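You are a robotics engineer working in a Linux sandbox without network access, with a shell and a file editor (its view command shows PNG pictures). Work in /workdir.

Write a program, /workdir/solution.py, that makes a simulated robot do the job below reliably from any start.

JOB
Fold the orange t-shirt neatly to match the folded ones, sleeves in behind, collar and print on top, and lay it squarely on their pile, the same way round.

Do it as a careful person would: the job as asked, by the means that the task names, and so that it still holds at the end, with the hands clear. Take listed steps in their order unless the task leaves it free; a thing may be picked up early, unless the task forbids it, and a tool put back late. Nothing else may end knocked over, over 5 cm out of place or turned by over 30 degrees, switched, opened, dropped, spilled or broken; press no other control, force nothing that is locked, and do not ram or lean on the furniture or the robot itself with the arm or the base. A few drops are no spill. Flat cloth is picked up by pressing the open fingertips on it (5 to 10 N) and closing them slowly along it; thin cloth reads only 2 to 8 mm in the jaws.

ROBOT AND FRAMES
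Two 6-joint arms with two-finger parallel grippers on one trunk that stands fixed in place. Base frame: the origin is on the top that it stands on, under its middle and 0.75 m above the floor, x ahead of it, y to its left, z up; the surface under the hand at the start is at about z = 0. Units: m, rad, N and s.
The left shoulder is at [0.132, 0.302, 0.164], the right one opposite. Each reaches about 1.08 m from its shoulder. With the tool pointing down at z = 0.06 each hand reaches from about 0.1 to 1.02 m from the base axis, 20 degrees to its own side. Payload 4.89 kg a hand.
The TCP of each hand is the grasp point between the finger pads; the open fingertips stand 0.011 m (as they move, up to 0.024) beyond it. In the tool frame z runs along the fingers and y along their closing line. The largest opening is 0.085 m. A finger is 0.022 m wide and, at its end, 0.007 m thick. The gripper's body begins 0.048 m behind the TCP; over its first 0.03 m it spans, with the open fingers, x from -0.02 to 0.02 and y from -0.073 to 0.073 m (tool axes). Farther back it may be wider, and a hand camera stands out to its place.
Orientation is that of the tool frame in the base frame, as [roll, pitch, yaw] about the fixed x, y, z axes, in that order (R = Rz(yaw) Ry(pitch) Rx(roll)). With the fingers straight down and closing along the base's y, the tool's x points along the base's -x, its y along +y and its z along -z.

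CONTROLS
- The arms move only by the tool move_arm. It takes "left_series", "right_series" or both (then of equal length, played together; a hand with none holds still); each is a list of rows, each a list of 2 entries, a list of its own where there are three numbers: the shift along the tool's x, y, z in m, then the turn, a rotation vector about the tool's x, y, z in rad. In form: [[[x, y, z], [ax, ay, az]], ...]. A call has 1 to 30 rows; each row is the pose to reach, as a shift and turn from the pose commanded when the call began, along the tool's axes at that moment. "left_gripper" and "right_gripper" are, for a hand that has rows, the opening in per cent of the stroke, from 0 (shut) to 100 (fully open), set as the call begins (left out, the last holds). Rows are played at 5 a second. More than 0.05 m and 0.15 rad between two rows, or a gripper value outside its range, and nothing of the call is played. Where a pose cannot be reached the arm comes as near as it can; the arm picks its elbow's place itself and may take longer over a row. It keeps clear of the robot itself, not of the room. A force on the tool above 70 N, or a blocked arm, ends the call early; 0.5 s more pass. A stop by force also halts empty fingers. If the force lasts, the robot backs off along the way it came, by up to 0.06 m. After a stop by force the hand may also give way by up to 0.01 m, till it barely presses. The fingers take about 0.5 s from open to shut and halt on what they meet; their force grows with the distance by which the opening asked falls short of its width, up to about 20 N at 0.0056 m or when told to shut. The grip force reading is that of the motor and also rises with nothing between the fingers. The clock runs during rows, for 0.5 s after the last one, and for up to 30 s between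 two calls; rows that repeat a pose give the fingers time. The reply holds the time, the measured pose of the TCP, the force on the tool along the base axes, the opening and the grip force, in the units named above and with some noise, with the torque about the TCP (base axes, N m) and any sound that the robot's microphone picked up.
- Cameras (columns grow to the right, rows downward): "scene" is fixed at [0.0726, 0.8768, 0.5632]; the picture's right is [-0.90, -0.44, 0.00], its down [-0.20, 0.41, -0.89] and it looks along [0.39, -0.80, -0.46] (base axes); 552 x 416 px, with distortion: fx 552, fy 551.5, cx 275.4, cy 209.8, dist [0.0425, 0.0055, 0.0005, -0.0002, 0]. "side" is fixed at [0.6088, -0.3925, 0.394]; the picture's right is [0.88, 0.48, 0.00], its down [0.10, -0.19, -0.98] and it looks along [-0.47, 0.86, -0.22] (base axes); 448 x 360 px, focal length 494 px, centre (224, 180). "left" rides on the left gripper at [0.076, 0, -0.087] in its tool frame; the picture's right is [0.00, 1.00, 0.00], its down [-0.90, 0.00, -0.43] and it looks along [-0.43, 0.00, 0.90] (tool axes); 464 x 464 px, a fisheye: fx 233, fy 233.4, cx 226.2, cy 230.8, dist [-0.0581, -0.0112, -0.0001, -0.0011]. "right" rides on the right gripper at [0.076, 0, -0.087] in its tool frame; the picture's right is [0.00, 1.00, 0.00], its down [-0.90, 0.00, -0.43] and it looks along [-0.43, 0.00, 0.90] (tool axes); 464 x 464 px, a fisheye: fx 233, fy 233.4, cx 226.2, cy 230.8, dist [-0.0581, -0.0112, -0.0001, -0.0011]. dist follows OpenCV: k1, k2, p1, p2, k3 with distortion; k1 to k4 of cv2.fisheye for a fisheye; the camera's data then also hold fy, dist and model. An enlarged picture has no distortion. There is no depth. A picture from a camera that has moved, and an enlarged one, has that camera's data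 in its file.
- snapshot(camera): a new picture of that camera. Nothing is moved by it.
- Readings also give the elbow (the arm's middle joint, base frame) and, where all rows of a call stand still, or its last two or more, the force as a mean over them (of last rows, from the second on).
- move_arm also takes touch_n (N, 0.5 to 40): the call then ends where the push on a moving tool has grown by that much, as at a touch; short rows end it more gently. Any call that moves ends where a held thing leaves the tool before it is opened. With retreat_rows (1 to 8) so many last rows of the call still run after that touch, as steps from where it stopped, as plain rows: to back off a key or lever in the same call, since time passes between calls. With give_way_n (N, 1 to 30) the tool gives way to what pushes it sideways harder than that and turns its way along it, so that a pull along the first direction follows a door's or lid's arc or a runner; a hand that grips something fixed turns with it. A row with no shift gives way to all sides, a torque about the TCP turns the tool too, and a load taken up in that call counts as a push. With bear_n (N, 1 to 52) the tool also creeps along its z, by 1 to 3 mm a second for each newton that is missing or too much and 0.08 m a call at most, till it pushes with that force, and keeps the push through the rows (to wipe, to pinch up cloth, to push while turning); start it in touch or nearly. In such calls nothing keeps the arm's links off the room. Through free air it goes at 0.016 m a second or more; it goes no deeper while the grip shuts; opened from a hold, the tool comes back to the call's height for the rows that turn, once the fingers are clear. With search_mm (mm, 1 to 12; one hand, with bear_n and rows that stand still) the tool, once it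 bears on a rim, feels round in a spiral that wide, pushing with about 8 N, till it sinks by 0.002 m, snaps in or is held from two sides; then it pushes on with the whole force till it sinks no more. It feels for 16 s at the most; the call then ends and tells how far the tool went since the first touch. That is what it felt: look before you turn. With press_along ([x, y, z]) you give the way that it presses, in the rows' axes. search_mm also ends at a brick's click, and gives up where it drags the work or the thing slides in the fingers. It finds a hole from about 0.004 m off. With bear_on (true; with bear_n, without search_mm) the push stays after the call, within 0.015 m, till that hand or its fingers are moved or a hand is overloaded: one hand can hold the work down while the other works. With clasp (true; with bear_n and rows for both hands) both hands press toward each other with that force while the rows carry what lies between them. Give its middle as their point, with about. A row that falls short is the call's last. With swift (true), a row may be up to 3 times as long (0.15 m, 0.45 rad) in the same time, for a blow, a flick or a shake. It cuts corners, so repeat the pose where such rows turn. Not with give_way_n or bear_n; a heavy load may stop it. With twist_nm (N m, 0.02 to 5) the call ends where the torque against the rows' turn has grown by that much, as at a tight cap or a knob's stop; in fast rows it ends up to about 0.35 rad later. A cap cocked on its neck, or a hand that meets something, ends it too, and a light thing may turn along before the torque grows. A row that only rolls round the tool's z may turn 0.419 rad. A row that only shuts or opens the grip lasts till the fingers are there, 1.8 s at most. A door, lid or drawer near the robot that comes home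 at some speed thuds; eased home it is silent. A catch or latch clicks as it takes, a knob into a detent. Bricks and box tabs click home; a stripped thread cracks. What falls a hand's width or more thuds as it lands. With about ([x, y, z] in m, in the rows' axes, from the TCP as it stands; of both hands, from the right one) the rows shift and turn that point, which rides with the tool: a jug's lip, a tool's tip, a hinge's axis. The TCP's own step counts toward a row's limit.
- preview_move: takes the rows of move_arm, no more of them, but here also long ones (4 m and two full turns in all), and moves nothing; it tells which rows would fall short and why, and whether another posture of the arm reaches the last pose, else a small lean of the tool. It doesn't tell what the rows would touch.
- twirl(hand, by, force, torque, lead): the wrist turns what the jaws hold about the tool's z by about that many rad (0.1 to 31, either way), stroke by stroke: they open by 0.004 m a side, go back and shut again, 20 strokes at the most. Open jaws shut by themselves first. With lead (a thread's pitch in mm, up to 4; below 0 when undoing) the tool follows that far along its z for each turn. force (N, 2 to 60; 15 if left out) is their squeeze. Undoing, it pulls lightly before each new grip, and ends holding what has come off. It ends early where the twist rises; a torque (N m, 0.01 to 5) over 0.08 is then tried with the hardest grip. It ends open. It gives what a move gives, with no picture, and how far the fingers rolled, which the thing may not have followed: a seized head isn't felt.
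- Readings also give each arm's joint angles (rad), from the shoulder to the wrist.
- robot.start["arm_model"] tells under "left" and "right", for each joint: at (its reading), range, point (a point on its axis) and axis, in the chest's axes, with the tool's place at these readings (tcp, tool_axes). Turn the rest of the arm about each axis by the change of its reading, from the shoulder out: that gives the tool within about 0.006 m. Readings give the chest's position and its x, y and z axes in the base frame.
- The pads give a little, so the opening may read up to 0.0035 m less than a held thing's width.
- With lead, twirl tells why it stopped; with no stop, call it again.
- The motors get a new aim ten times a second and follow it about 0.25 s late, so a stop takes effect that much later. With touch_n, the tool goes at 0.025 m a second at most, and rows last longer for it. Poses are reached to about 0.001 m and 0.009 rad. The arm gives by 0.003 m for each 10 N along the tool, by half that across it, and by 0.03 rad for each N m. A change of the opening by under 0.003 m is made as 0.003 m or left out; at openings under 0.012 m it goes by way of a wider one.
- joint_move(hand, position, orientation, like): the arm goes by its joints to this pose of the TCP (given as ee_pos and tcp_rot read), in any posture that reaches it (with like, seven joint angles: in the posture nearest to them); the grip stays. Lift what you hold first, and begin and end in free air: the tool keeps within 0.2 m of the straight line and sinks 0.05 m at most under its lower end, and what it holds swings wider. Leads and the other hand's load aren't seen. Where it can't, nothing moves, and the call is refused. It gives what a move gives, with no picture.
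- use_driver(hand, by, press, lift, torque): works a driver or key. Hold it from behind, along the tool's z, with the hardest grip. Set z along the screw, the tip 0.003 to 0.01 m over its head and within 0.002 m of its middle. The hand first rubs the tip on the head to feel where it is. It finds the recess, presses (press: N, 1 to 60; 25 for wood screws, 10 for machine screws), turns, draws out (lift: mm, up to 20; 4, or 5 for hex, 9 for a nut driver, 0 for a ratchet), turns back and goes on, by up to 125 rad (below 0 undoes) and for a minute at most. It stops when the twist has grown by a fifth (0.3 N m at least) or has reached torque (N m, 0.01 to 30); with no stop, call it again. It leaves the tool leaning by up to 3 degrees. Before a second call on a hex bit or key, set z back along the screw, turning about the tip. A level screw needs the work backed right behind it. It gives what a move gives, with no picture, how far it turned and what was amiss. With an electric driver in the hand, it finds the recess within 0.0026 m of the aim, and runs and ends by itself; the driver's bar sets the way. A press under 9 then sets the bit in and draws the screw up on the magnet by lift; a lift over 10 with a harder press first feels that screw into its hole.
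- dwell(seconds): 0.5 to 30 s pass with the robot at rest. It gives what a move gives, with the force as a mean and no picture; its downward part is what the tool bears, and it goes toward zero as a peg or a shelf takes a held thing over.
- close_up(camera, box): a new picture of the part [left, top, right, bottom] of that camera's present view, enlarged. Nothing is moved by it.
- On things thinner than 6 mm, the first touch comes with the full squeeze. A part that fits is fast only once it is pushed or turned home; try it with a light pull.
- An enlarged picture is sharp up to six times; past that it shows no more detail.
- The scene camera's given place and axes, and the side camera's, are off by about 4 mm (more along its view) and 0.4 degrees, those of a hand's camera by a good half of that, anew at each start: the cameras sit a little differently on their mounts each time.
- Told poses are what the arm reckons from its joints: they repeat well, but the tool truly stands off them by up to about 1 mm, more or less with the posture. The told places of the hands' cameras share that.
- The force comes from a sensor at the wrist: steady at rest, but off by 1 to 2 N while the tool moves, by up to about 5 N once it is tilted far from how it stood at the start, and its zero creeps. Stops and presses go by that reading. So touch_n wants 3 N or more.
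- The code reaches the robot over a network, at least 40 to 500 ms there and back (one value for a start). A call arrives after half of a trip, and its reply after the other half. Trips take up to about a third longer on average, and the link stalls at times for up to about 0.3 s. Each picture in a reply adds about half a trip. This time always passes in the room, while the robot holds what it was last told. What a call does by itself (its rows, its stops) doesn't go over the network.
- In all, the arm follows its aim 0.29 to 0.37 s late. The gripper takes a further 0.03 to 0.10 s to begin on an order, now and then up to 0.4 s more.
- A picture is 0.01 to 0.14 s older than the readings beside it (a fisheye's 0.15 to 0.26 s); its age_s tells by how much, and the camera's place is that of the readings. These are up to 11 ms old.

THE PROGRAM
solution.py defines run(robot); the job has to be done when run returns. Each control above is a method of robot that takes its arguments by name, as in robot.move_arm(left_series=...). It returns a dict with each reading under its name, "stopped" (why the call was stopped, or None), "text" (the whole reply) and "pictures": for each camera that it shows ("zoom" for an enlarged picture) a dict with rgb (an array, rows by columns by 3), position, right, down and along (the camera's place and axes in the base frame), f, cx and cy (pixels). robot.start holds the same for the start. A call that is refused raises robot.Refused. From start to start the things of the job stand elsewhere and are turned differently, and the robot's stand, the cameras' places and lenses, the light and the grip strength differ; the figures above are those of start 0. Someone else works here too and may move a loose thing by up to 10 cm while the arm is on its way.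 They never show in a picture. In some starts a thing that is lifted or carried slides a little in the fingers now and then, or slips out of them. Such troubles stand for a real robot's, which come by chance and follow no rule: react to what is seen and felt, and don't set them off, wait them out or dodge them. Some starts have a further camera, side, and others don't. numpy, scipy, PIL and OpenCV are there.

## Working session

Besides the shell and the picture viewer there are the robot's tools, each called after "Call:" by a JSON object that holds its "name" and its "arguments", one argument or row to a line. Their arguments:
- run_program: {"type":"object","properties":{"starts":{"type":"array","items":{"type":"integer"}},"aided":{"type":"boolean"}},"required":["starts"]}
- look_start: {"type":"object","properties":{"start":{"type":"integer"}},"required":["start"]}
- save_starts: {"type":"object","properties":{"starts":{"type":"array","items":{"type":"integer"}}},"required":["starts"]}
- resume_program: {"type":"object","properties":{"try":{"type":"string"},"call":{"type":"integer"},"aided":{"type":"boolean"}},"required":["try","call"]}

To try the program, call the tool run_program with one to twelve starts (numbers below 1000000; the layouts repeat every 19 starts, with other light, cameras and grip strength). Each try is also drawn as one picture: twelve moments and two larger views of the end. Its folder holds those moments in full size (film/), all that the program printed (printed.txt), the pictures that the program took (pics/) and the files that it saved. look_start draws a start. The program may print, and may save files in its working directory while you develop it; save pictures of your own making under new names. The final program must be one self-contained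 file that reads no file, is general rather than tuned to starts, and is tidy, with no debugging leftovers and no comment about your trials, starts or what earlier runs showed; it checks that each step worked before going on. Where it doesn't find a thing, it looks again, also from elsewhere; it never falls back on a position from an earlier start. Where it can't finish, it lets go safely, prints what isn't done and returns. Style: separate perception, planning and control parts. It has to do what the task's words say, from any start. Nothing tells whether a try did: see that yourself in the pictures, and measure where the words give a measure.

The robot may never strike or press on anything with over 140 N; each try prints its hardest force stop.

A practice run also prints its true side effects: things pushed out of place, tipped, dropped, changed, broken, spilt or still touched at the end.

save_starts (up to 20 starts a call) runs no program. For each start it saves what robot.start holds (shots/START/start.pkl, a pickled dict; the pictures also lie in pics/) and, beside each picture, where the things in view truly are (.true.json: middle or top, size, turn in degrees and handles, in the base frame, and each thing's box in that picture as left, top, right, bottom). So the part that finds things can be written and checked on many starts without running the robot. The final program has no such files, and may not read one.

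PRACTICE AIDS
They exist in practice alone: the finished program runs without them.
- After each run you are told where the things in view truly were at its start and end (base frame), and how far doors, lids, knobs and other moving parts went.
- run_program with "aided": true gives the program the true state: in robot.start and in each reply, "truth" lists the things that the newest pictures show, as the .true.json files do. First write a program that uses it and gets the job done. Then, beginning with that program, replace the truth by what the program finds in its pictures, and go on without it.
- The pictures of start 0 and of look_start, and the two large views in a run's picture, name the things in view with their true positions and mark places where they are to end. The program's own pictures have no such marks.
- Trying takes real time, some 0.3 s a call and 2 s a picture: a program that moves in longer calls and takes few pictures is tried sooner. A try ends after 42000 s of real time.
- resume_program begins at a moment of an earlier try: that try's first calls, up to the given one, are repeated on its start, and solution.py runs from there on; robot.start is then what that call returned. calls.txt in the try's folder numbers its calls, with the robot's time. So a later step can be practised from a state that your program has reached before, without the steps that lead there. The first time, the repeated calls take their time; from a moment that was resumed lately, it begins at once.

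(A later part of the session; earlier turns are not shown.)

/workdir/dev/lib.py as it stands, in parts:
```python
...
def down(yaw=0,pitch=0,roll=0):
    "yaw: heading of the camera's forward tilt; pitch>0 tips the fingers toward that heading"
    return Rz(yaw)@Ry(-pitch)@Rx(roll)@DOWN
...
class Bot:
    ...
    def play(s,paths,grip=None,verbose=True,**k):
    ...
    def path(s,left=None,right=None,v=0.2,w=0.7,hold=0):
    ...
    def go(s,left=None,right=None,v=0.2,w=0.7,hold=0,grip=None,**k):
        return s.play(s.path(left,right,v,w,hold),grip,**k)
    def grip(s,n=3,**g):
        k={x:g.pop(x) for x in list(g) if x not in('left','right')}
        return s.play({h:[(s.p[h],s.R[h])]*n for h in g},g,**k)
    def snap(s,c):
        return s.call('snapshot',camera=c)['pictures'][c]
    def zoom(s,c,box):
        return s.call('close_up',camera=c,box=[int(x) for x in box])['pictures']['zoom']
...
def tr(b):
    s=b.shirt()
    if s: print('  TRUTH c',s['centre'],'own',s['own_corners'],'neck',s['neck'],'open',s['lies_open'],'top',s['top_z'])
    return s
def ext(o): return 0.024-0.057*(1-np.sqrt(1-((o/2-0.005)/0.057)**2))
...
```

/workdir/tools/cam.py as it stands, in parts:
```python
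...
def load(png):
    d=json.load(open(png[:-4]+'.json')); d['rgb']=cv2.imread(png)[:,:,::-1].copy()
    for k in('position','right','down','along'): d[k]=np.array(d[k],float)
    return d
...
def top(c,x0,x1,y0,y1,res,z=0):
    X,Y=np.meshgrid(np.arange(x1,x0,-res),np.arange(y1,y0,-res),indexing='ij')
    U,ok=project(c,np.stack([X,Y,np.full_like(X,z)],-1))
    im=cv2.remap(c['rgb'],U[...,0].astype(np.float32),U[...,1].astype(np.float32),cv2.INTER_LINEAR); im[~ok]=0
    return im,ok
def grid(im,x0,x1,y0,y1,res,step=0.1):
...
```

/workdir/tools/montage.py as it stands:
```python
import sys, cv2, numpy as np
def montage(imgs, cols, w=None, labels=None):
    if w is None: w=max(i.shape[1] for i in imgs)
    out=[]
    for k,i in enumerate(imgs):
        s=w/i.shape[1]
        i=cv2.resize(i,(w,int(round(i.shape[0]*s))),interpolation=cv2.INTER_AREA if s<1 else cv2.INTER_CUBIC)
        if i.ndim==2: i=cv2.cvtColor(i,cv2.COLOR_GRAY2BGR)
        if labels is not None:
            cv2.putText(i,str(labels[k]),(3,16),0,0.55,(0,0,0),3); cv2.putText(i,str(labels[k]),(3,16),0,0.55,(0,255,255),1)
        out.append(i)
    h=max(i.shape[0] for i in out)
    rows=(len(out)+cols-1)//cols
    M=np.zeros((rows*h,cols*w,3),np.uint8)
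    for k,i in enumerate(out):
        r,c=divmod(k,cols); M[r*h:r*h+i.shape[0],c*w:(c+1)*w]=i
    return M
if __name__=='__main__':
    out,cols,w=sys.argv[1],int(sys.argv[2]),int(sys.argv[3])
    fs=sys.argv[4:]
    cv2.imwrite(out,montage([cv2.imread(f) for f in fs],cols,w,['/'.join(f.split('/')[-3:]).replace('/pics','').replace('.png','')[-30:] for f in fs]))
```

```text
  TRUTH c [0.329, 0.136, 0.388] own [[0.335, -0.015, 0.189], [0.331, 0.277, 0.18], [0.329, 0.402, 0.474], [0.328, -0.08, 0.477]] neck [0.287, 0.151, 0.426] open 0.19 top 0.496
#22 t=40.2 (118s) l [0.6293, 0.3869, 0.0296] o=0.0026 F=[-0.6, -1.6, 1.1] r [0.6296, -0.0567, 0.0311] o=0.0048 F=[-1.6, 1.8, 3.9] 
  TRUTH c [0.542, 0.137, 0.006] own [[0.353, -0.014, 0.002], [0.336, 0.28, 0.008], [0.629, 0.398, 0.004], [0.629, -0.073, 0.008]] neck [0.546, 0.153, 0.006] open 0.7 top 0.03
#23 t=44.4 (64s) l [0.499, 0.5005, 0.35] o=0.0602 F=[0.5, -0.4, -0.1] r [0.4679, 0.1591, 0.3994] o=0.0602 F=[0.6, -0.2, -0.6] 
#24 t=45.6 (2s) r [0.4681, 0.159, 0.3991] o=0.0851 F=[0.4, -0.5, -0.8] 
  TRUTH c [0.534, 0.193, 0.007] own [[0.39, -0.005, 0.002], [0.331, 0.283, 0.006], [0.526, 0.445, 0.004], [0.662, 0.015, 0.012]] neck [0.528, 0.212, 0.006] open 0.66 top 0.031
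Mon Dec 28 07:03:26 2026

start 35: the program ran to its end; ended at 39 s after 22 calls; force stops 0; side effects: none; picture: runs/008_start35/film.png
truly, at the start (base frame, m): orange t-shirt middle [0.318, 0.357, 0.034], its own corners (two of the hem, then the upper outer ends) [[0.397, 0.371, 0.001], [0.327, 0.351, 0.001], [0.253, 0.445, 0.001], [0.379, 0.303, 0.001]], the middle of its top edge [0.236, 0.358, 0.01], 18% lying open; window handle middle [0.779, 0.006, 0.377], turned to 0.0 degrees (shut 0.0, open 90.0)
truly, at the end (base frame, m): orange t-shirt middle [0.592, 0.057, 0.019], its own corners (two of the hem, then the upper outer ends) [[0.612, 0.012, 0.024], [0.628, 0.021, 0.018], [0.646, 0.259, 0.014], [0.593, -0.023, 0.019]], the middle of its top edge [0.536, 0.07, 0.023], 26% lying open; window handle middle [0.779, 0.006, 0.377], turned to 0.0 degrees (shut 0.0, open 90.0)
truly, parts that move: window handle turns from 0 (shut) to 90 (open) degrees: 0 at the start, 0 to 0 on the way, 0 at the end
 [0.318, 0.357, 0.034] own [[0.397, 0.371, 0.001], [0.327, 0.351, 0.001], [0.253, 0.445, 0.001], [0.379, 0.303, 0.001]] neck [0.236, 0.358, 0.01] open 0.18 top 0.113
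#1 t=2.7 (13s) l [0.3175, 0.3565, 0.0846] o=0.0853 F=[0.2, 0.1, 0.4] r [0.4002, -0.2498, 0.3505] o=0.0853 F=[0.3, 0.1, 0.0] 
#2 t=9.0 (198s) l [0.3181, 0.3569, 0.0869] o=0.0080 F=[0.0, 0.1, 0.2] 
#3 t=13.9 (179s) l [0.5499, 0.1799, 0.0599] o=0.0052 F=[-0.5, -0.2, 0.3] 
#4 t=16.8 (42s) l [0.4199, 0.18, 0.3001] o=0.0853 F=[-0.3, -0.4, 0.4] 
  TRUTH c [0.467, 0.165, 0.021] own [[0.453, 0.143, 0.012], [0.465, 0.143, 0.029], [0.299, 0.258, 0.017], [0.45, 0.109, 0.001]] neck [0.365, 0.17, 0.005] open 0.3 top 0.062
#6 t=20.1 (7s) l [0.3148, 0.2492, 0.1507] o=0.0853 F=[0.0, 0.1, 0.6] r [0.4549, 0.1261, 0.15] o=0.0853 F=[1.1, -0.7, 0.3] 
#9 t=21.7 (22s) l [0.3144, 0.2492, 0.0326] o=0.0504 F=[0.1, -0.1, 0.6] r [0.4553, 0.126, 0.0323] o=0.0504 F=[0.1, -0.5, 1.9] 
#10 t=23.0 (44s) l [0.3147, 0.2492, 0.0274] o=0.0504 F=[0.5, -0.2, 0.8] r [0.4555, 0.1258, 0.0302] o=0.0504 F=[0.1, -0.2, 2.5] 
#11 t=25.3 (117s) l [0.3151, 0.249, 0.0277] o=0.0040 F=[0.3, 0.0, 5.3] r [0.4562, 0.1262, 0.0324] o=0.0084 F=[1.7, 0.0, 8.0] 
#12 t=28.4 (148s) l [0.3296, 0.3277, 0.4977] o=0.0036 F=[-0.3, -6.5, -0.3] r [0.3293, -0.0008, 0.4985] o=0.0080 F=[0.2, 5.8, -0.5] 
  TRUTH c [0.333, 0.08, 0.437] own [[0.329, 0.021, 0.471], [0.333, 0.025, 0.48], [0.329, 0.338, 0.486], [0.325, -0.015, 0.459]] neck [0.289, 0.092, 0.408] open 0.2 top 0.497
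#14 t=29.4 (53s) l [0.3303, 0.3389, 0.4976] o=0.0036 F=[-0.3, -13.5, 0.3] r [0.3286, -0.011, 0.4985] o=0.0076 F=[0.3, 13.5, -0.3] 
  TRUTH c [0.33, 0.076, 0.44] own [[0.329, 0.012, 0.47], [0.332, 0.017, 0.48], [0.329, 0.348, 0.487], [0.325, -0.025, 0.459]] neck [0.27, 0.09, 0.436] open 0.23 top 0.496
#18 t=34.0 (164s) l [0.6289, 0.3349, 0.0283] o=0.0040 F=[-1.4, -7.6, 3.3] r [0.6289, -0.0038, 0.0357] o=0.0080 F=[-5.0, 7.7, 13.9] 
  TRUTH c [0.598, 0.078, 0.016] own [[0.627, 0.019, 0.01], [0.634, 0.024, 0.017], [0.628, 0.344, 0.017], [0.612, -0.017, 0.009]] neck [0.556, 0.089, 0.036] open 0.25 top 0.073
#19 t=38.1 (58s) l [0.5004, 0.4994, 0.3478] o=0.0592 F=[0.0, -0.3, 0.0] r [0.4688, 0.1591, 0.3971] o=0.0592 F=[0.2, -0.3, -0.7] 
#20 t=39.2 (3s) r [0.4689, 0.159, 0.397] o=0.0853 F=[0.3, -0.4, -0.6] 
  TRUTH c [0.592, 0.057, 0.019] own [[0.612, 0.012, 0.024], [0.628, 0.021, 0.018], [0.646, 0.259, 0.014], [0.593, -0.023, 0.019]] neck [0.536, 0.07, 0.023] open 0.26 top 0.068
Mon Dec 28 07:03:49 2026
```

```bash
cd /workdir; S="0 19 38 5 24 43 12 31 13 32 16 35"; python3 - <<'EOF'
import sys; sys.path.insert(0,'tools')
from cam import *; from montage import montage
ims=[];L=[]
for s in (0,19,38,5,24,43,12,31,13,32,16,35):
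    f=sorted(glob.glob(f'runs/008_start{s}/pics/*_left.png'))[1]
    B=(0.25,0.65,-0.02,0.38,0.0013)
    ims.append(top(load(f),*B,z=0.01)[0][:,:,::-1].copy());L.append(s)
for s in (0,19,38,12,16,24):
    f=sorted(glob.glob(f'runs/008_start{s}/pics/*_zoom.png'))[-1]
    B=(0.22,0.78,-0.12,0.44,0.0013)
    ims.append(top(load(f),*B,z=0.005)[0][:,:,::-1].copy());L.append(s)
cv2.imwrite('viz/a.png',montage(ims,6,320,L))
EOF
```

```text
(no output)
```

View /workdir/viz/a.png

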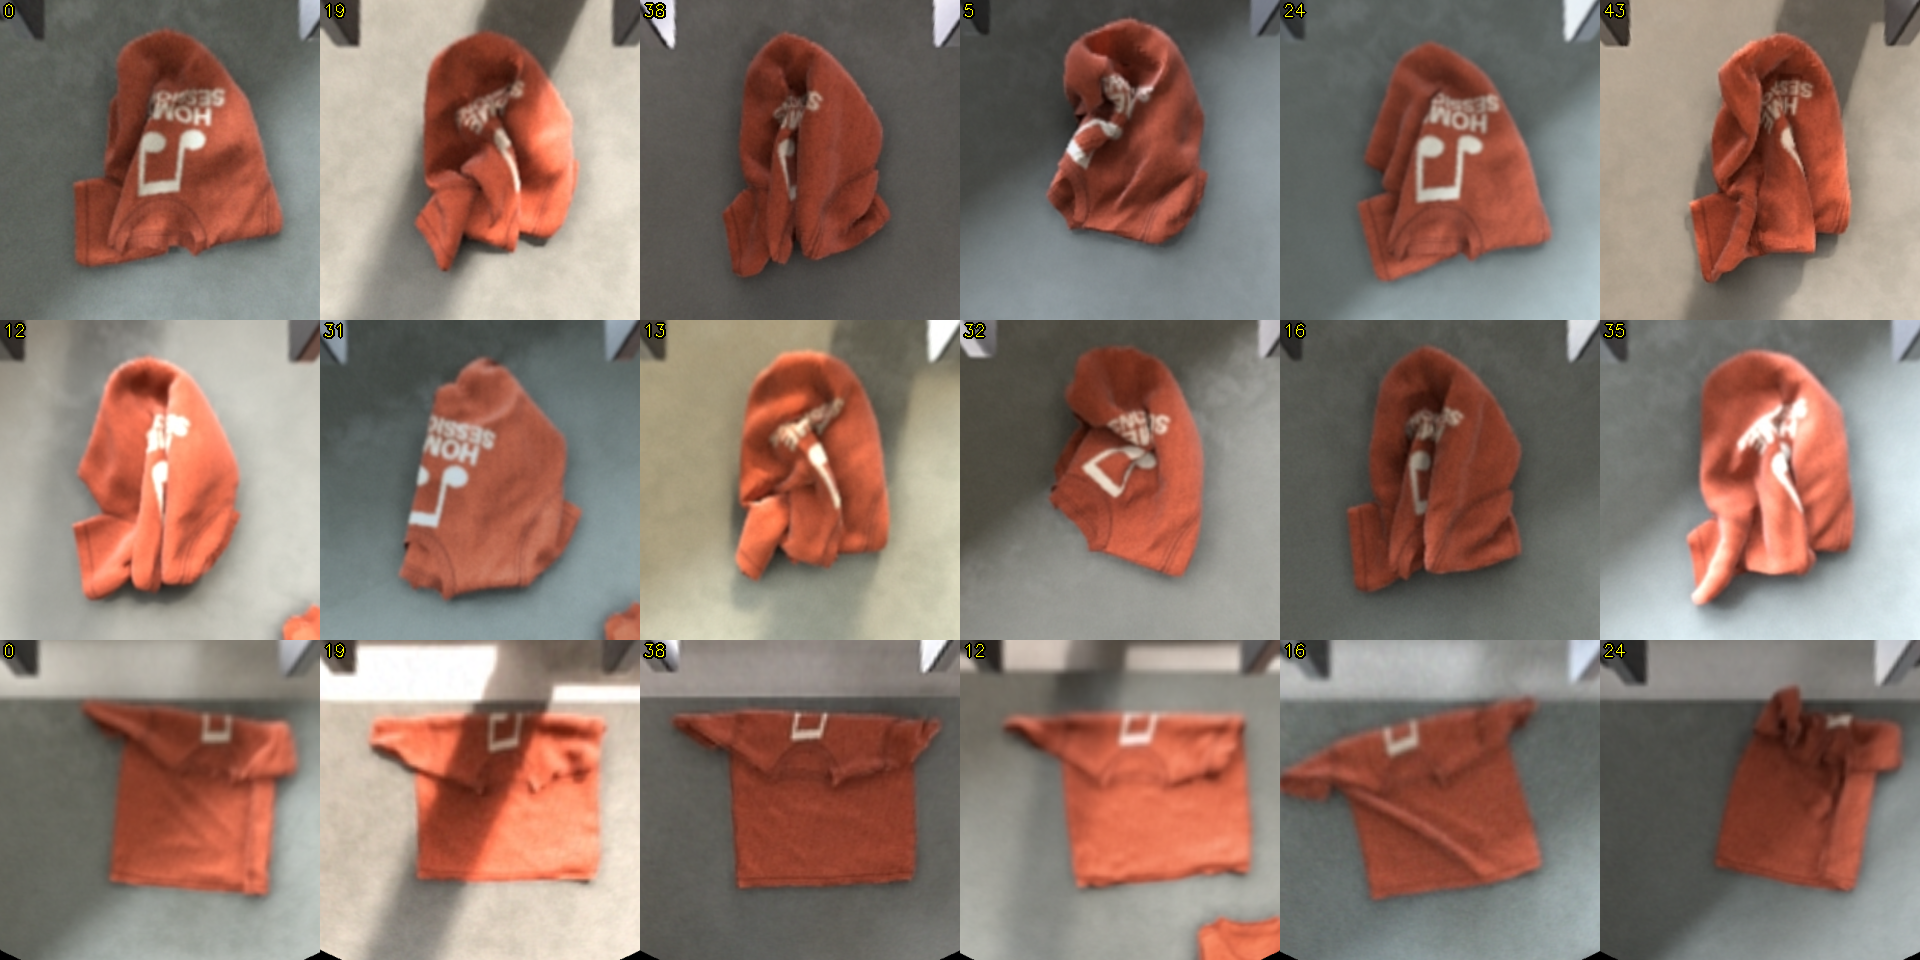

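```bash
cd /workdir; cat >> dev/lib.py <<'EOF'
import contextlib, functools
def logged(f):
    @functools.wraps(f)
    def g(robot):
        t=time.time()
        with open('log.txt','w',buffering=1) as o, contextlib.redirect_stdout(o):
            print(time.ctime()); f(robot)
        print('%.0f s real'%(time.time()-t))
    return g
def grab(b,T,o=0.04,force=6,z0=0.0,above=0.06,pre=None):
    "T: hand -> (x,y,R)"
    b.go(**{h:[((t[0],t[1],z0+above),t[2]),((t[0],t[1],z0+ext(o)+0.004),t[2])] for h,t in T.items()},grip={h:o/0.085*100 for h in T},v=0.24)
    b.play({h:[(b.p[h],b.R[h])]*3 for h in T},bear_n=force)
    b.play({h:[(b.p[h],b.R[h])]*1 for h in T},{h:0 for h in T},bear_n=force)
def arc(p0,p1,h,R0,R1,n):
    out=[]; rv=Rot.from_matrix(R0.T@R1).as_rotvec(); p0=np.array(p0,float); p1=np.array(p1,float)
    for i in range(1,n+1):
        a=np.pi*i/n; s=(1-np.cos(a))/2
        out.append((p0+(p1-p0)*s+[0,0,h*np.sin(a)],R0@Rot.from_rotvec(rv*i/n).as_matrix()))
    return out
EOF
cat > solution.py <<'EOF'
import sys
sys.path.insert(0,'/workdir/dev')
from lib import *
@logged
def run(robot):
    b=Bot(robot); b.snap('right'); s=tr(b)
    H=sorted(s['own_corners'][:2],key=lambda p:-p[1]); hl,hr=np.array(H)
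    grab(b,{'left':(hl[0]+0.008,hl[1]-0.018,down(0)),'right':(hr[0]+0.008,hr[1]+0.018,down(0))},above=0.12)
    b.snap('left'); b.snap('right')
    w=np.linalg.norm(hl-hr)/2-0.018; yc=0.08
    def both(pts,**k): return b.go(left=[(x,yc+w,z) for x,z in pts],right=[(x,yc-w,z) for x,z in pts],v=0.24,**k)
    both([(0.40,0.12),(0.50,0.42),(0.56,0.54)],hold=2); b.snap('scene'); b.snap('side'); b.snap('right'); tr(b)
    both([(0.60,0.50),(0.58,0.44),(0.22,0.06),(0.18,0.032)]); tr(b)
    b.go(left=[(0.16,yc+w,0.035),(0.15,yc+w,0.08),(0.2,yc+w,0.2),(0.35,0.42,0.3)],right=[(0.16,yc-w,0.035),(0.15,yc-w,0.08),(0.2,yc-w,0.2),(0.40,yc,0.38)],grip={'left':45,'right':45},v=0.24)
    b.grip(n=1,right=100)
    b.snap('right'); tr(b)
    b.go(right=[((0.5,yc,0.33),down(0,-15))],v=0.24)
    b.zoom('right',[126,100,326,300]);b.zoom('right',[200,80,370,250]);b.zoom('right',[80,80,250,250])
    b.go(right=[((0.4,yc,0.38),down(0))],v=0.24)
EOF
```

```text
(no output)
```

Call:
{"name": "resume_program", "arguments": {
  "try": "runs/008_start38",
  "call": 22,
  "aided": true
}}

```text
start 38: the program ran to its end; ended at 63 s after 19 calls; force stops 0; side effects: none; picture: runs/009_start38/film.png
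truly, at the start (base frame, m): orange t-shirt middle [0.285, 0.34, 0.034], its own corners (two of the hem, then the upper outer ends) [[0.365, 0.335, 0.001], [0.293, 0.332, 0.001], [0.243, 0.441, 0.001], [0.331, 0.273, 0.001]], the middle of its top edge [0.206, 0.361, 0.01], 18% lying open; window handle middle [0.779, 0.006, 0.377], turned to 0.0 degrees (shut 0.0, open 90.0)
truly, at the end (base frame, m): orange t-shirt middle [0.401, 0.081, 0.004], its own corners (two of the hem, then the upper outer ends) [[0.171, -0.071, 0.002], [0.18, 0.221, 0.002], [0.487, 0.224, 0.001], [0.495, -0.126, 0.005]], the middle of its top edge [0.596, 0.09, 0.002], 91% lying open; window handle middle [0.779, 0.006, 0.377], turned to 0.0 degrees (shut 0.0, open 90.0); folded orange t-shirt middle [0.121, -0.223, 0.01], turned -112.0 degrees; folded orange t-shirt middle [0.115, -0.224, 0.031], turned -111.0 degrees
truly, parts that move: window handle turns from 0 (shut) to 90 (open) degrees: 0 at the start, 0 to 0 on the way, 0 at the end; window sash turns from 0 (shut) to 80 (open) degrees: 0 at the start, 0 to 0 on the way, 0 at the end
258 s real
```

```bash
cd /workdir; d=$(ls -d runs/*/ | tail -1); cat $d/log.txt; tail -5 $d/calls.txt; tools/last 4 480
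```

```text
Mon Dec 28 07:16:58 2026
  TRUTH c [0.546, 0.131, 0.006] own [[0.36, -0.032, 0.002], [0.348, 0.272, 0.006], [0.631, 0.378, 0.012], [0.616, -0.06, 0.013]] neck [0.535, 0.153, 0.006] open 0.68 top 0.034
#2 t=41.2 (8s) l [0.3558, 0.2531, 0.0263] o=0.0400 F=[-0.6, -0.2, 0.4] r [0.3669, -0.0129, 0.0264] o=0.0404 F=[-0.2, -0.5, 0.5] 
#3 t=42.4 (13s) l [0.3561, 0.2531, 0.0242] o=0.0400 F=[-1.4, 0.2, 6.2] r [0.367, -0.0124, 0.0243] o=0.0404 F=[-1.5, -0.7, 7.0] 
#4 t=48.1 (83s) l [0.3561, 0.2532, 0.0267] o=0.0040 F=[0.3, -3.2, 2.2] r [0.3674, -0.0117, 0.0263] o=0.0040 F=[-0.1, 0.9, 6.9] 
#7 t=51.9 (56s) l [0.5606, 0.2111, 0.5372] o=0.0040 F=[-0.7, -1.9, 0.1] r [0.5599, -0.0547, 0.5373] o=0.0036 F=[-0.3, 2.1, -0.5] 
  TRUTH c [0.58, 0.079, 0.318] own [[0.553, -0.055, 0.513], [0.553, 0.212, 0.512], [0.544, 0.233, 0.188], [0.577, -0.132, 0.206]] neck [0.573, 0.094, 0.128] open 0.13 top 0.532
#11 t=56.2 (60s) l [0.1891, 0.2153, 0.036] o=0.0040 F=[0.0, -2.8, 0.2] r [0.1798, -0.0546, 0.0296] o=0.0036 F=[0.7, 2.7, 1.0]  left hand out of reach, approached as far as the arm can: row 17 (row 17: the arm would meet the robot's body; short by 0.012 m and 0.0 rad)
  TRUTH c [0.401, 0.08, 0.005] own [[0.173, -0.054, 0.005], [0.182, 0.216, 0.011], [0.487, 0.224, 0.001], [0.495, -0.126, 0.005]] neck [0.596, 0.09, 0.002] open 0.9 top 0.031
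#12 t=57.7 (11s) l [0.1886, 0.2154, 0.0365] o=0.0388 F=[-0.5, -0.7, 0.5] r [0.1592, -0.0544, 0.0327] o=0.0388 F=[0.4, 0.3, 0.4]  left hand out of reach, approached as far as the arm can: row 1 (row 1: the arm would meet the robot's body; short by 0.028 m and 0.0 rad)
#13 t=59.2 (4s) r [0.1592, -0.0544, 0.0326] o=0.0848 F=[0.0, 0.2, 0.0] 
  TRUTH c [0.401, 0.081, 0.004] own [[0.171, -0.071, 0.002], [0.18, 0.221, 0.002], [0.487, 0.224, 0.001], [0.495, -0.126, 0.005]] neck [0.596, 0.09, 0.002] open 0.91 top 0.026
#15 t=61.9 (4s) r [0.5002, 0.0791, 0.3305] o=0.0848 F=[0.0, 0.0, 0.3] 
#19 t=63.5 (2s) r [0.4, 0.0795, 0.38] o=0.0848 F=[-0.1, 0.1, 0.4] 
37 61.9 s move_arm
38 62.0 s close_up
39 62.1 s close_up
40 62.2 s close_up
41 63.5 s move_arm
/workdir/runs/009_start38/
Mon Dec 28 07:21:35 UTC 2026
```

View /workdir/viz/a.png

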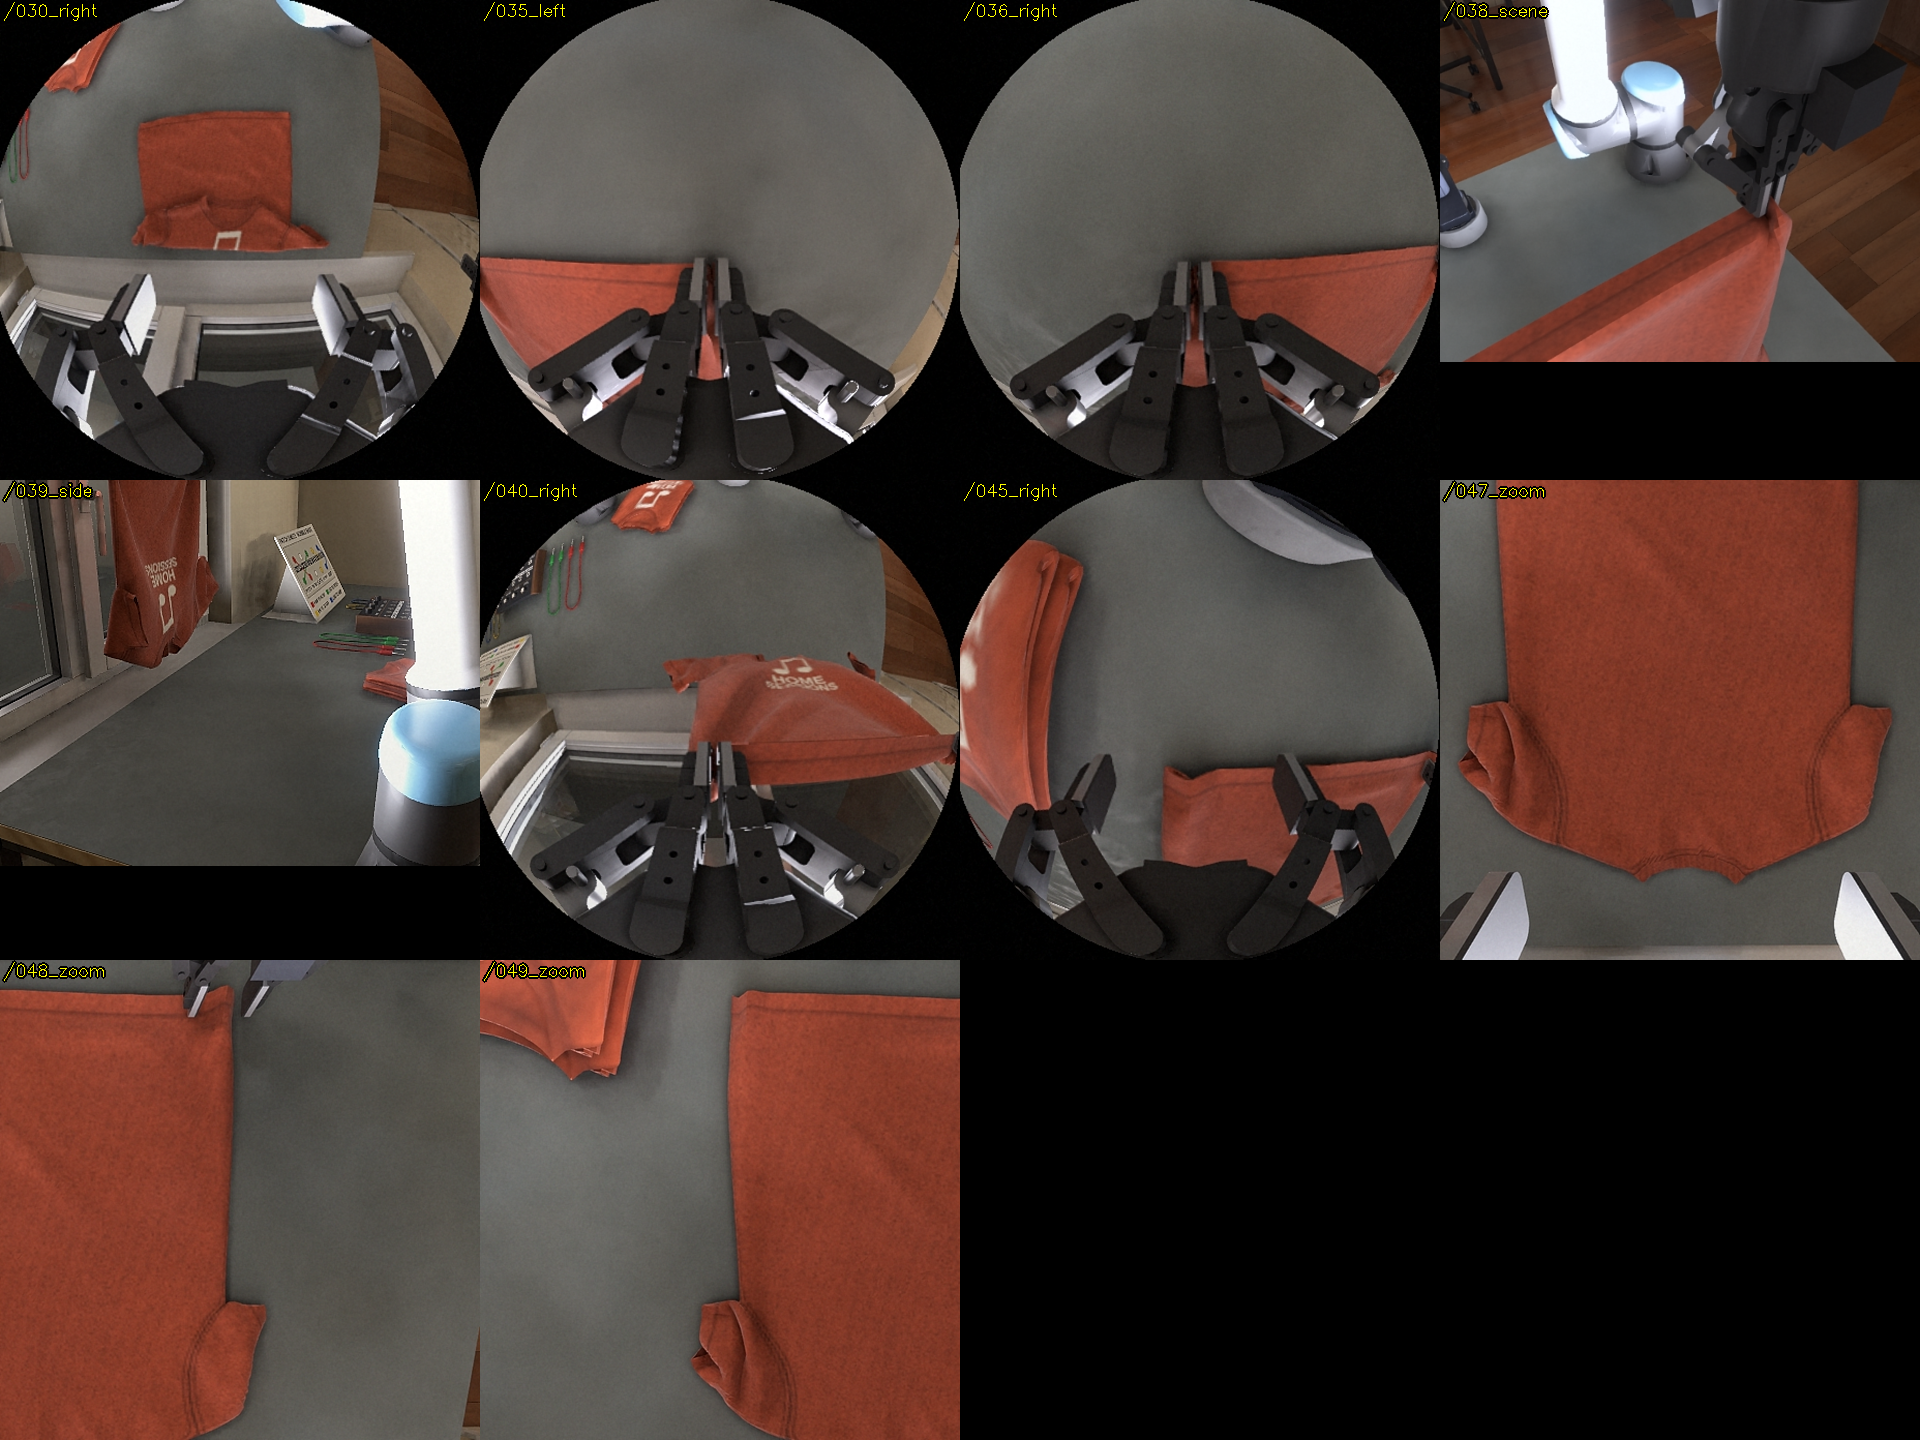

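```bash
cd /workdir; python3 - <<'EOF'
import sys; sys.path.insert(0,'tools')
from cam import *; from montage import montage
B=(0.12,0.68,-0.18,0.34,0.0007)
acc=0;w=0
for k in (47,48,49):
    im,ok=top(load(f'runs/009_start38/pics/0{k}_zoom.png'),*B,z=0.003); acc=acc+im*1.0;w=w+ok
a=grid((acc/np.maximum(w,1)[...,None]).astype(np.uint8)[:,:,::-1],*B,step=0.05)
B=(0.25,0.72,-0.1,0.42,0.0007)
b=grid(top(load(sorted(glob.glob('runs/008_start38/pics/*_right.png'))[-1]),*B,z=0.005)[0][:,:,::-1].copy(),*B,step=0.05)
cv2.imwrite('viz/a.png',montage([a,b],2))
EOF
```

```text
(no output)
```

View /workdir/viz/a.png

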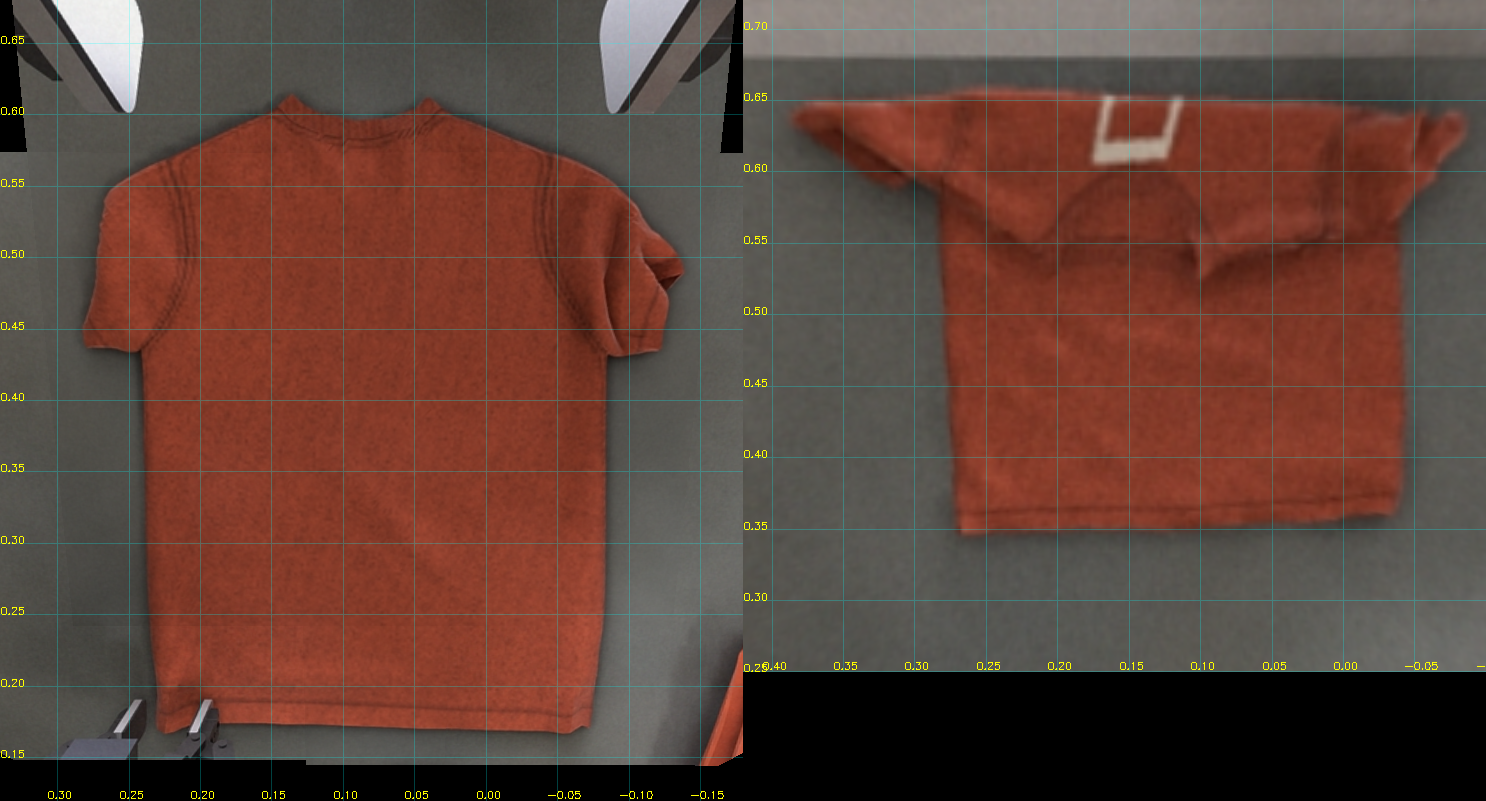

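```bash
cd /workdir; cat >> dev/lib.py <<'EOF'
def grab2(b,T,o=0.035,z0=0.0,above=0.08,lift=0.002):
    "T: hand -> (x,y,R); plain position control"
    z=z0+ext(o)+0.002
    b.go(**{h:[((t[0],t[1],z0+above),t[2]),((t[0],t[1],z+0.008),t[2]),((t[0],t[1],z),t[2])] for h,t in T.items()},grip={h:o/0.085*100 for h in T},v=0.24)
    b.play({h:[(b.p[h]+[0,0,lift],b.R[h])] for h in T},{h:0 for h in T})
def ortho(pics,B,z=0.004):
    acc=0;w=0
    for p in pics:
        im,ok=top(p,*B,z=z); acc=acc+im*1.0;w=w+ok
    return grid((acc/np.maximum(w,1)[...,None]).astype(np.uint8)[:,:,::-1],*B,step=0.05)
EOF
cat > solution.py <<'EOF'
import sys
sys.path.insert(0,'/workdir/dev')
from lib import *
@logged
def run(robot):
    b=Bot(robot); D=down(0)
    b.go(left=[b.p['left']+[0.005,0,0.1],(0.45,0.3,0.2)],right=[b.p['right'],(0.25,-0.1,0.2)],v=0.24)
    def look(name):
        b.go(left=[b.p['left']+[0,0,0.1],((0.45,0.38,0.25),D)],right=[b.p['right']+[0,0,0.1],((0.42,0.06,0.33),D)],grip={'left':60,'right':60},v=0.24)
        b.grip(n=1,right=100)
        p=b.snap('right'); tr(b); cv2.imwrite('o_%s.png'%name,ortho([p],(0.12,0.68,-0.18,0.34,0.001))); b.snap('side')
    def fold(T,line,sg,o=0.035):
        grab2(b,{h:(*t,D) for h,t in T.items()},o=o); b.snap('left'); b.snap('right'); b.snap('side'); tr(b)
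        P={}
        for h,t in T.items():
            r=abs(t[1]-line)
            P[h]=arc(b.p[h],(t[0],line+sg*r,0.034),0.8*r,D,D,10)
        b.play(P); b.snap('side'); b.snap('left'); b.snap('right'); tr(b)
        b.grip(n=1,left=35,right=35)
    fold({'left':(0.485,-0.112),'right':(0.185,-0.062)},-0.014,1)
    look('f1')
    b.go(left=[(0.47,0.27,0.2)],right=[(0.22,0.18,0.2)],v=0.24)
    s=tr(b); h=max(s['own_corners'][:2],key=lambda p:p[1]); dy=h[1]-0.225
    fold({'left':(0.485,0.26+dy),'right':(h[0]+0.012,h[1]-0.01)},0.17+dy,-1)
    look('f2')
EOF
```

```text
(no output)
```

Call:
{"name": "resume_program", "arguments": {
  "try": "runs/009_start38",
  "call": 41,
  "aided": true
}}

```text
start 38: the program ran to its end; ended at 92 s after 30 calls; force stops 0; side effects: none; picture: runs/010_start38/film.png
truly, at the start (base frame, m): orange t-shirt middle [0.285, 0.34, 0.034], its own corners (two of the hem, then the upper outer ends) [[0.365, 0.335, 0.001], [0.293, 0.332, 0.001], [0.243, 0.441, 0.001], [0.331, 0.273, 0.001]], the middle of its top edge [0.206, 0.361, 0.01], 18% lying open; window handle middle [0.779, 0.006, 0.377], turned to 0.0 degrees (shut 0.0, open 90.0)
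truly, at the end (base frame, m): orange t-shirt middle [0.399, 0.104, 0.006], its own corners (two of the hem, then the upper outer ends) [[0.175, 0.046, 0.018], [0.175, 0.221, 0.002], [0.485, 0.224, 0.001], [0.482, 0.089, 0.009]], the middle of its top edge [0.594, 0.087, 0.002], 71% lying open; window handle middle [0.779, 0.006, 0.377], turned to 0.0 degrees (shut 0.0, open 90.0)
truly, parts that move: window handle turns from 0 (shut) to 90 (open) degrees: 0 at the start, 0 to 0 on the way, 0 at the end; window sash turns from 0 (shut) to 80 (open) degrees: 0 at the start, 0 to 0 on the way, 0 at the end
194 s real
```

```bash
cd /workdir; d=$(ls -d runs/*/ | tail -1); cut -c1-260 $d/log.txt; tail -1 $d/calls.txt; python3 tools/montage.py viz/a.png 5 390 $(ls $d/pics/*.png | grep -v /000_ | awk 'NR!=7 && NR!=15') $d/o_*.png
```

```text
Mon Dec 28 07:27:04 2026
#1 t=66.3 (4s) l [0.4508, 0.2994, 0.1998] o=0.0388 F=[-0.5, -0.4, 0.5] r [0.2506, -0.1007, 0.2009] o=0.0848 F=[0.4, -0.1, 0.5] 
#2 t=69.1 (10s) l [0.4835, -0.1138, 0.025] o=0.0348 F=[-1.0, -0.8, 3.7] r [0.1865, -0.0632, 0.0255] o=0.0352 F=[-0.3, 0.3, 2.5] 
#3 t=70.1 (14s) l [0.4842, -0.1132, 0.0265] o=0.0048 F=[0.3, 0.0, 1.3] r [0.1859, -0.0633, 0.0278] o=0.0032 F=[0.2, 0.3, 0.8] 
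  TRUTH c [0.4, 0.077, 0.004] own [[0.172, -0.063, 0.004], [0.175, 0.221, 0.002], [0.485, 0.224, 0.001], [0.493, -0.114, 0.008]] neck [0.595, 0.09, 0.002] open 0.9 top 0.026
#7 t=73.0 (39s) l [0.4842, 0.0831, 0.0338] o=0.0040 F=[-0.8, -0.9, 2.0] r [0.1855, 0.0328, 0.0349] o=0.0032 F=[-0.3, -0.1, 1.3] 
  TRUTH c [0.399, 0.104, 0.006] own [[0.172, 0.033, 0.011], [0.175, 0.221, 0.002], [0.485, 0.224, 0.001], [0.493, 0.082, 0.015]] neck [0.594, 0.087, 0.002] open 0.69 top 0.036
#11 t=74.3 (17s) l [0.4841, 0.0831, 0.0339] o=0.0300 F=[-0.6, -0.2, 1.1] r [0.1855, 0.0326, 0.0349] o=0.0304 F=[-0.3, 0.1, 0.7] 
#12 t=77.0 (22s) l [0.4497, 0.3792, 0.2499] o=0.0512 F=[0.3, 0.1, 0.1] r [0.421, 0.06, 0.3307] o=0.0512 F=[0.0, -0.5, 0.1] 
#13 t=78.3 (2s) r [0.4209, 0.06, 0.3302] o=0.0852 F=[-0.2, 0.0, 0.2] 
  TRUTH c [0.399, 0.104, 0.006] own [[0.175, 0.046, 0.018], [0.175, 0.221, 0.002], [0.485, 0.224, 0.001], [0.486, 0.088, 0.015]] neck [0.594, 0.087, 0.002] open 0.71 top 0.028
#16 t=80.6 (3s) l [0.4697, 0.2688, 0.1994] o=0.0512 F=[-0.6, -0.2, 0.3] r [0.2196, 0.1793, 0.1998] o=0.0852 F=[0.2, 0.0, 0.3] 
  TRUTH c [0.399, 0.104, 0.006] own [[0.175, 0.046, 0.018], [0.175, 0.221, 0.002], [0.485, 0.224, 0.001], [0.486, 0.088, 0.015]] neck [0.594, 0.087, 0.002] open 0.71 top 0.028
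#17 t=81.8 (3s) l [0.482, 0.2575, 0.1034] o=0.0352 F=[-0.6, -0.1, 0.5] r [0.1976, 0.2003, 0.1172] o=0.0356 F=[0.4, -0.2, 0.5]  left hand out of reach, approached as far as the arm can: row 3 (row 3: the arm would meet the other arm; short by 0.024 m and 0.0 ra
#18 t=83.3 (3s) l [0.4821, 0.2577, 0.1056] o=0.0000 F=[-0.4, 0.0, 0.3] r [0.1975, 0.2, 0.1194] o=0.0000 F=[0.2, 0.0, 0.3] 
  TRUTH c [0.399, 0.104, 0.006] own [[0.175, 0.046, 0.018], [0.175, 0.221, 0.002], [0.485, 0.224, 0.001], [0.486, 0.088, 0.015]] neck [0.594, 0.087, 0.002] open 0.71 top 0.028
#22 t=86.2 (10s) l [0.484, 0.0762, 0.0338] o=0.0000 F=[0.0, 0.0, 1.4] r [0.1874, 0.1208, 0.0345] o=0.0000 F=[0.4, -0.1, 0.5] 
  TRUTH c [0.399, 0.104, 0.006] own [[0.175, 0.046, 0.018], [0.175, 0.221, 0.002], [0.485, 0.224, 0.001], [0.486, 0.089, 0.015]] neck [0.594, 0.087, 0.002] open 0.71 top 0.027
#26 t=87.7 (18s) l [0.484, 0.0765, 0.034] o=0.0300 F=[0.1, 0.0, 1.3] r [0.187, 0.1212, 0.0344] o=0.0300 F=[0.1, 0.2, 0.7] 
#27 t=90.4 (19s) l [0.4498, 0.3803, 0.2499] o=0.0508 F=[-0.3, -0.4, 0.0] r [0.4195, 0.06, 0.331] o=0.0508 F=[-0.7, -0.3, 0.0] 
#28 t=91.9 (2s) r [0.4196, 0.0599, 0.331] o=0.0848 F=[0.0, -0.1, 0.0] 
  TRUTH c [0.399, 0.104, 0.006] own [[0.175, 0.046, 0.018], [0.175, 0.221, 0.002], [0.485, 0.224, 0.001], [0.482, 0.089, 0.009]] neck [0.594, 0.087, 0.002] open 0.71 top 0.027
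71 92.0 s snapshot
```

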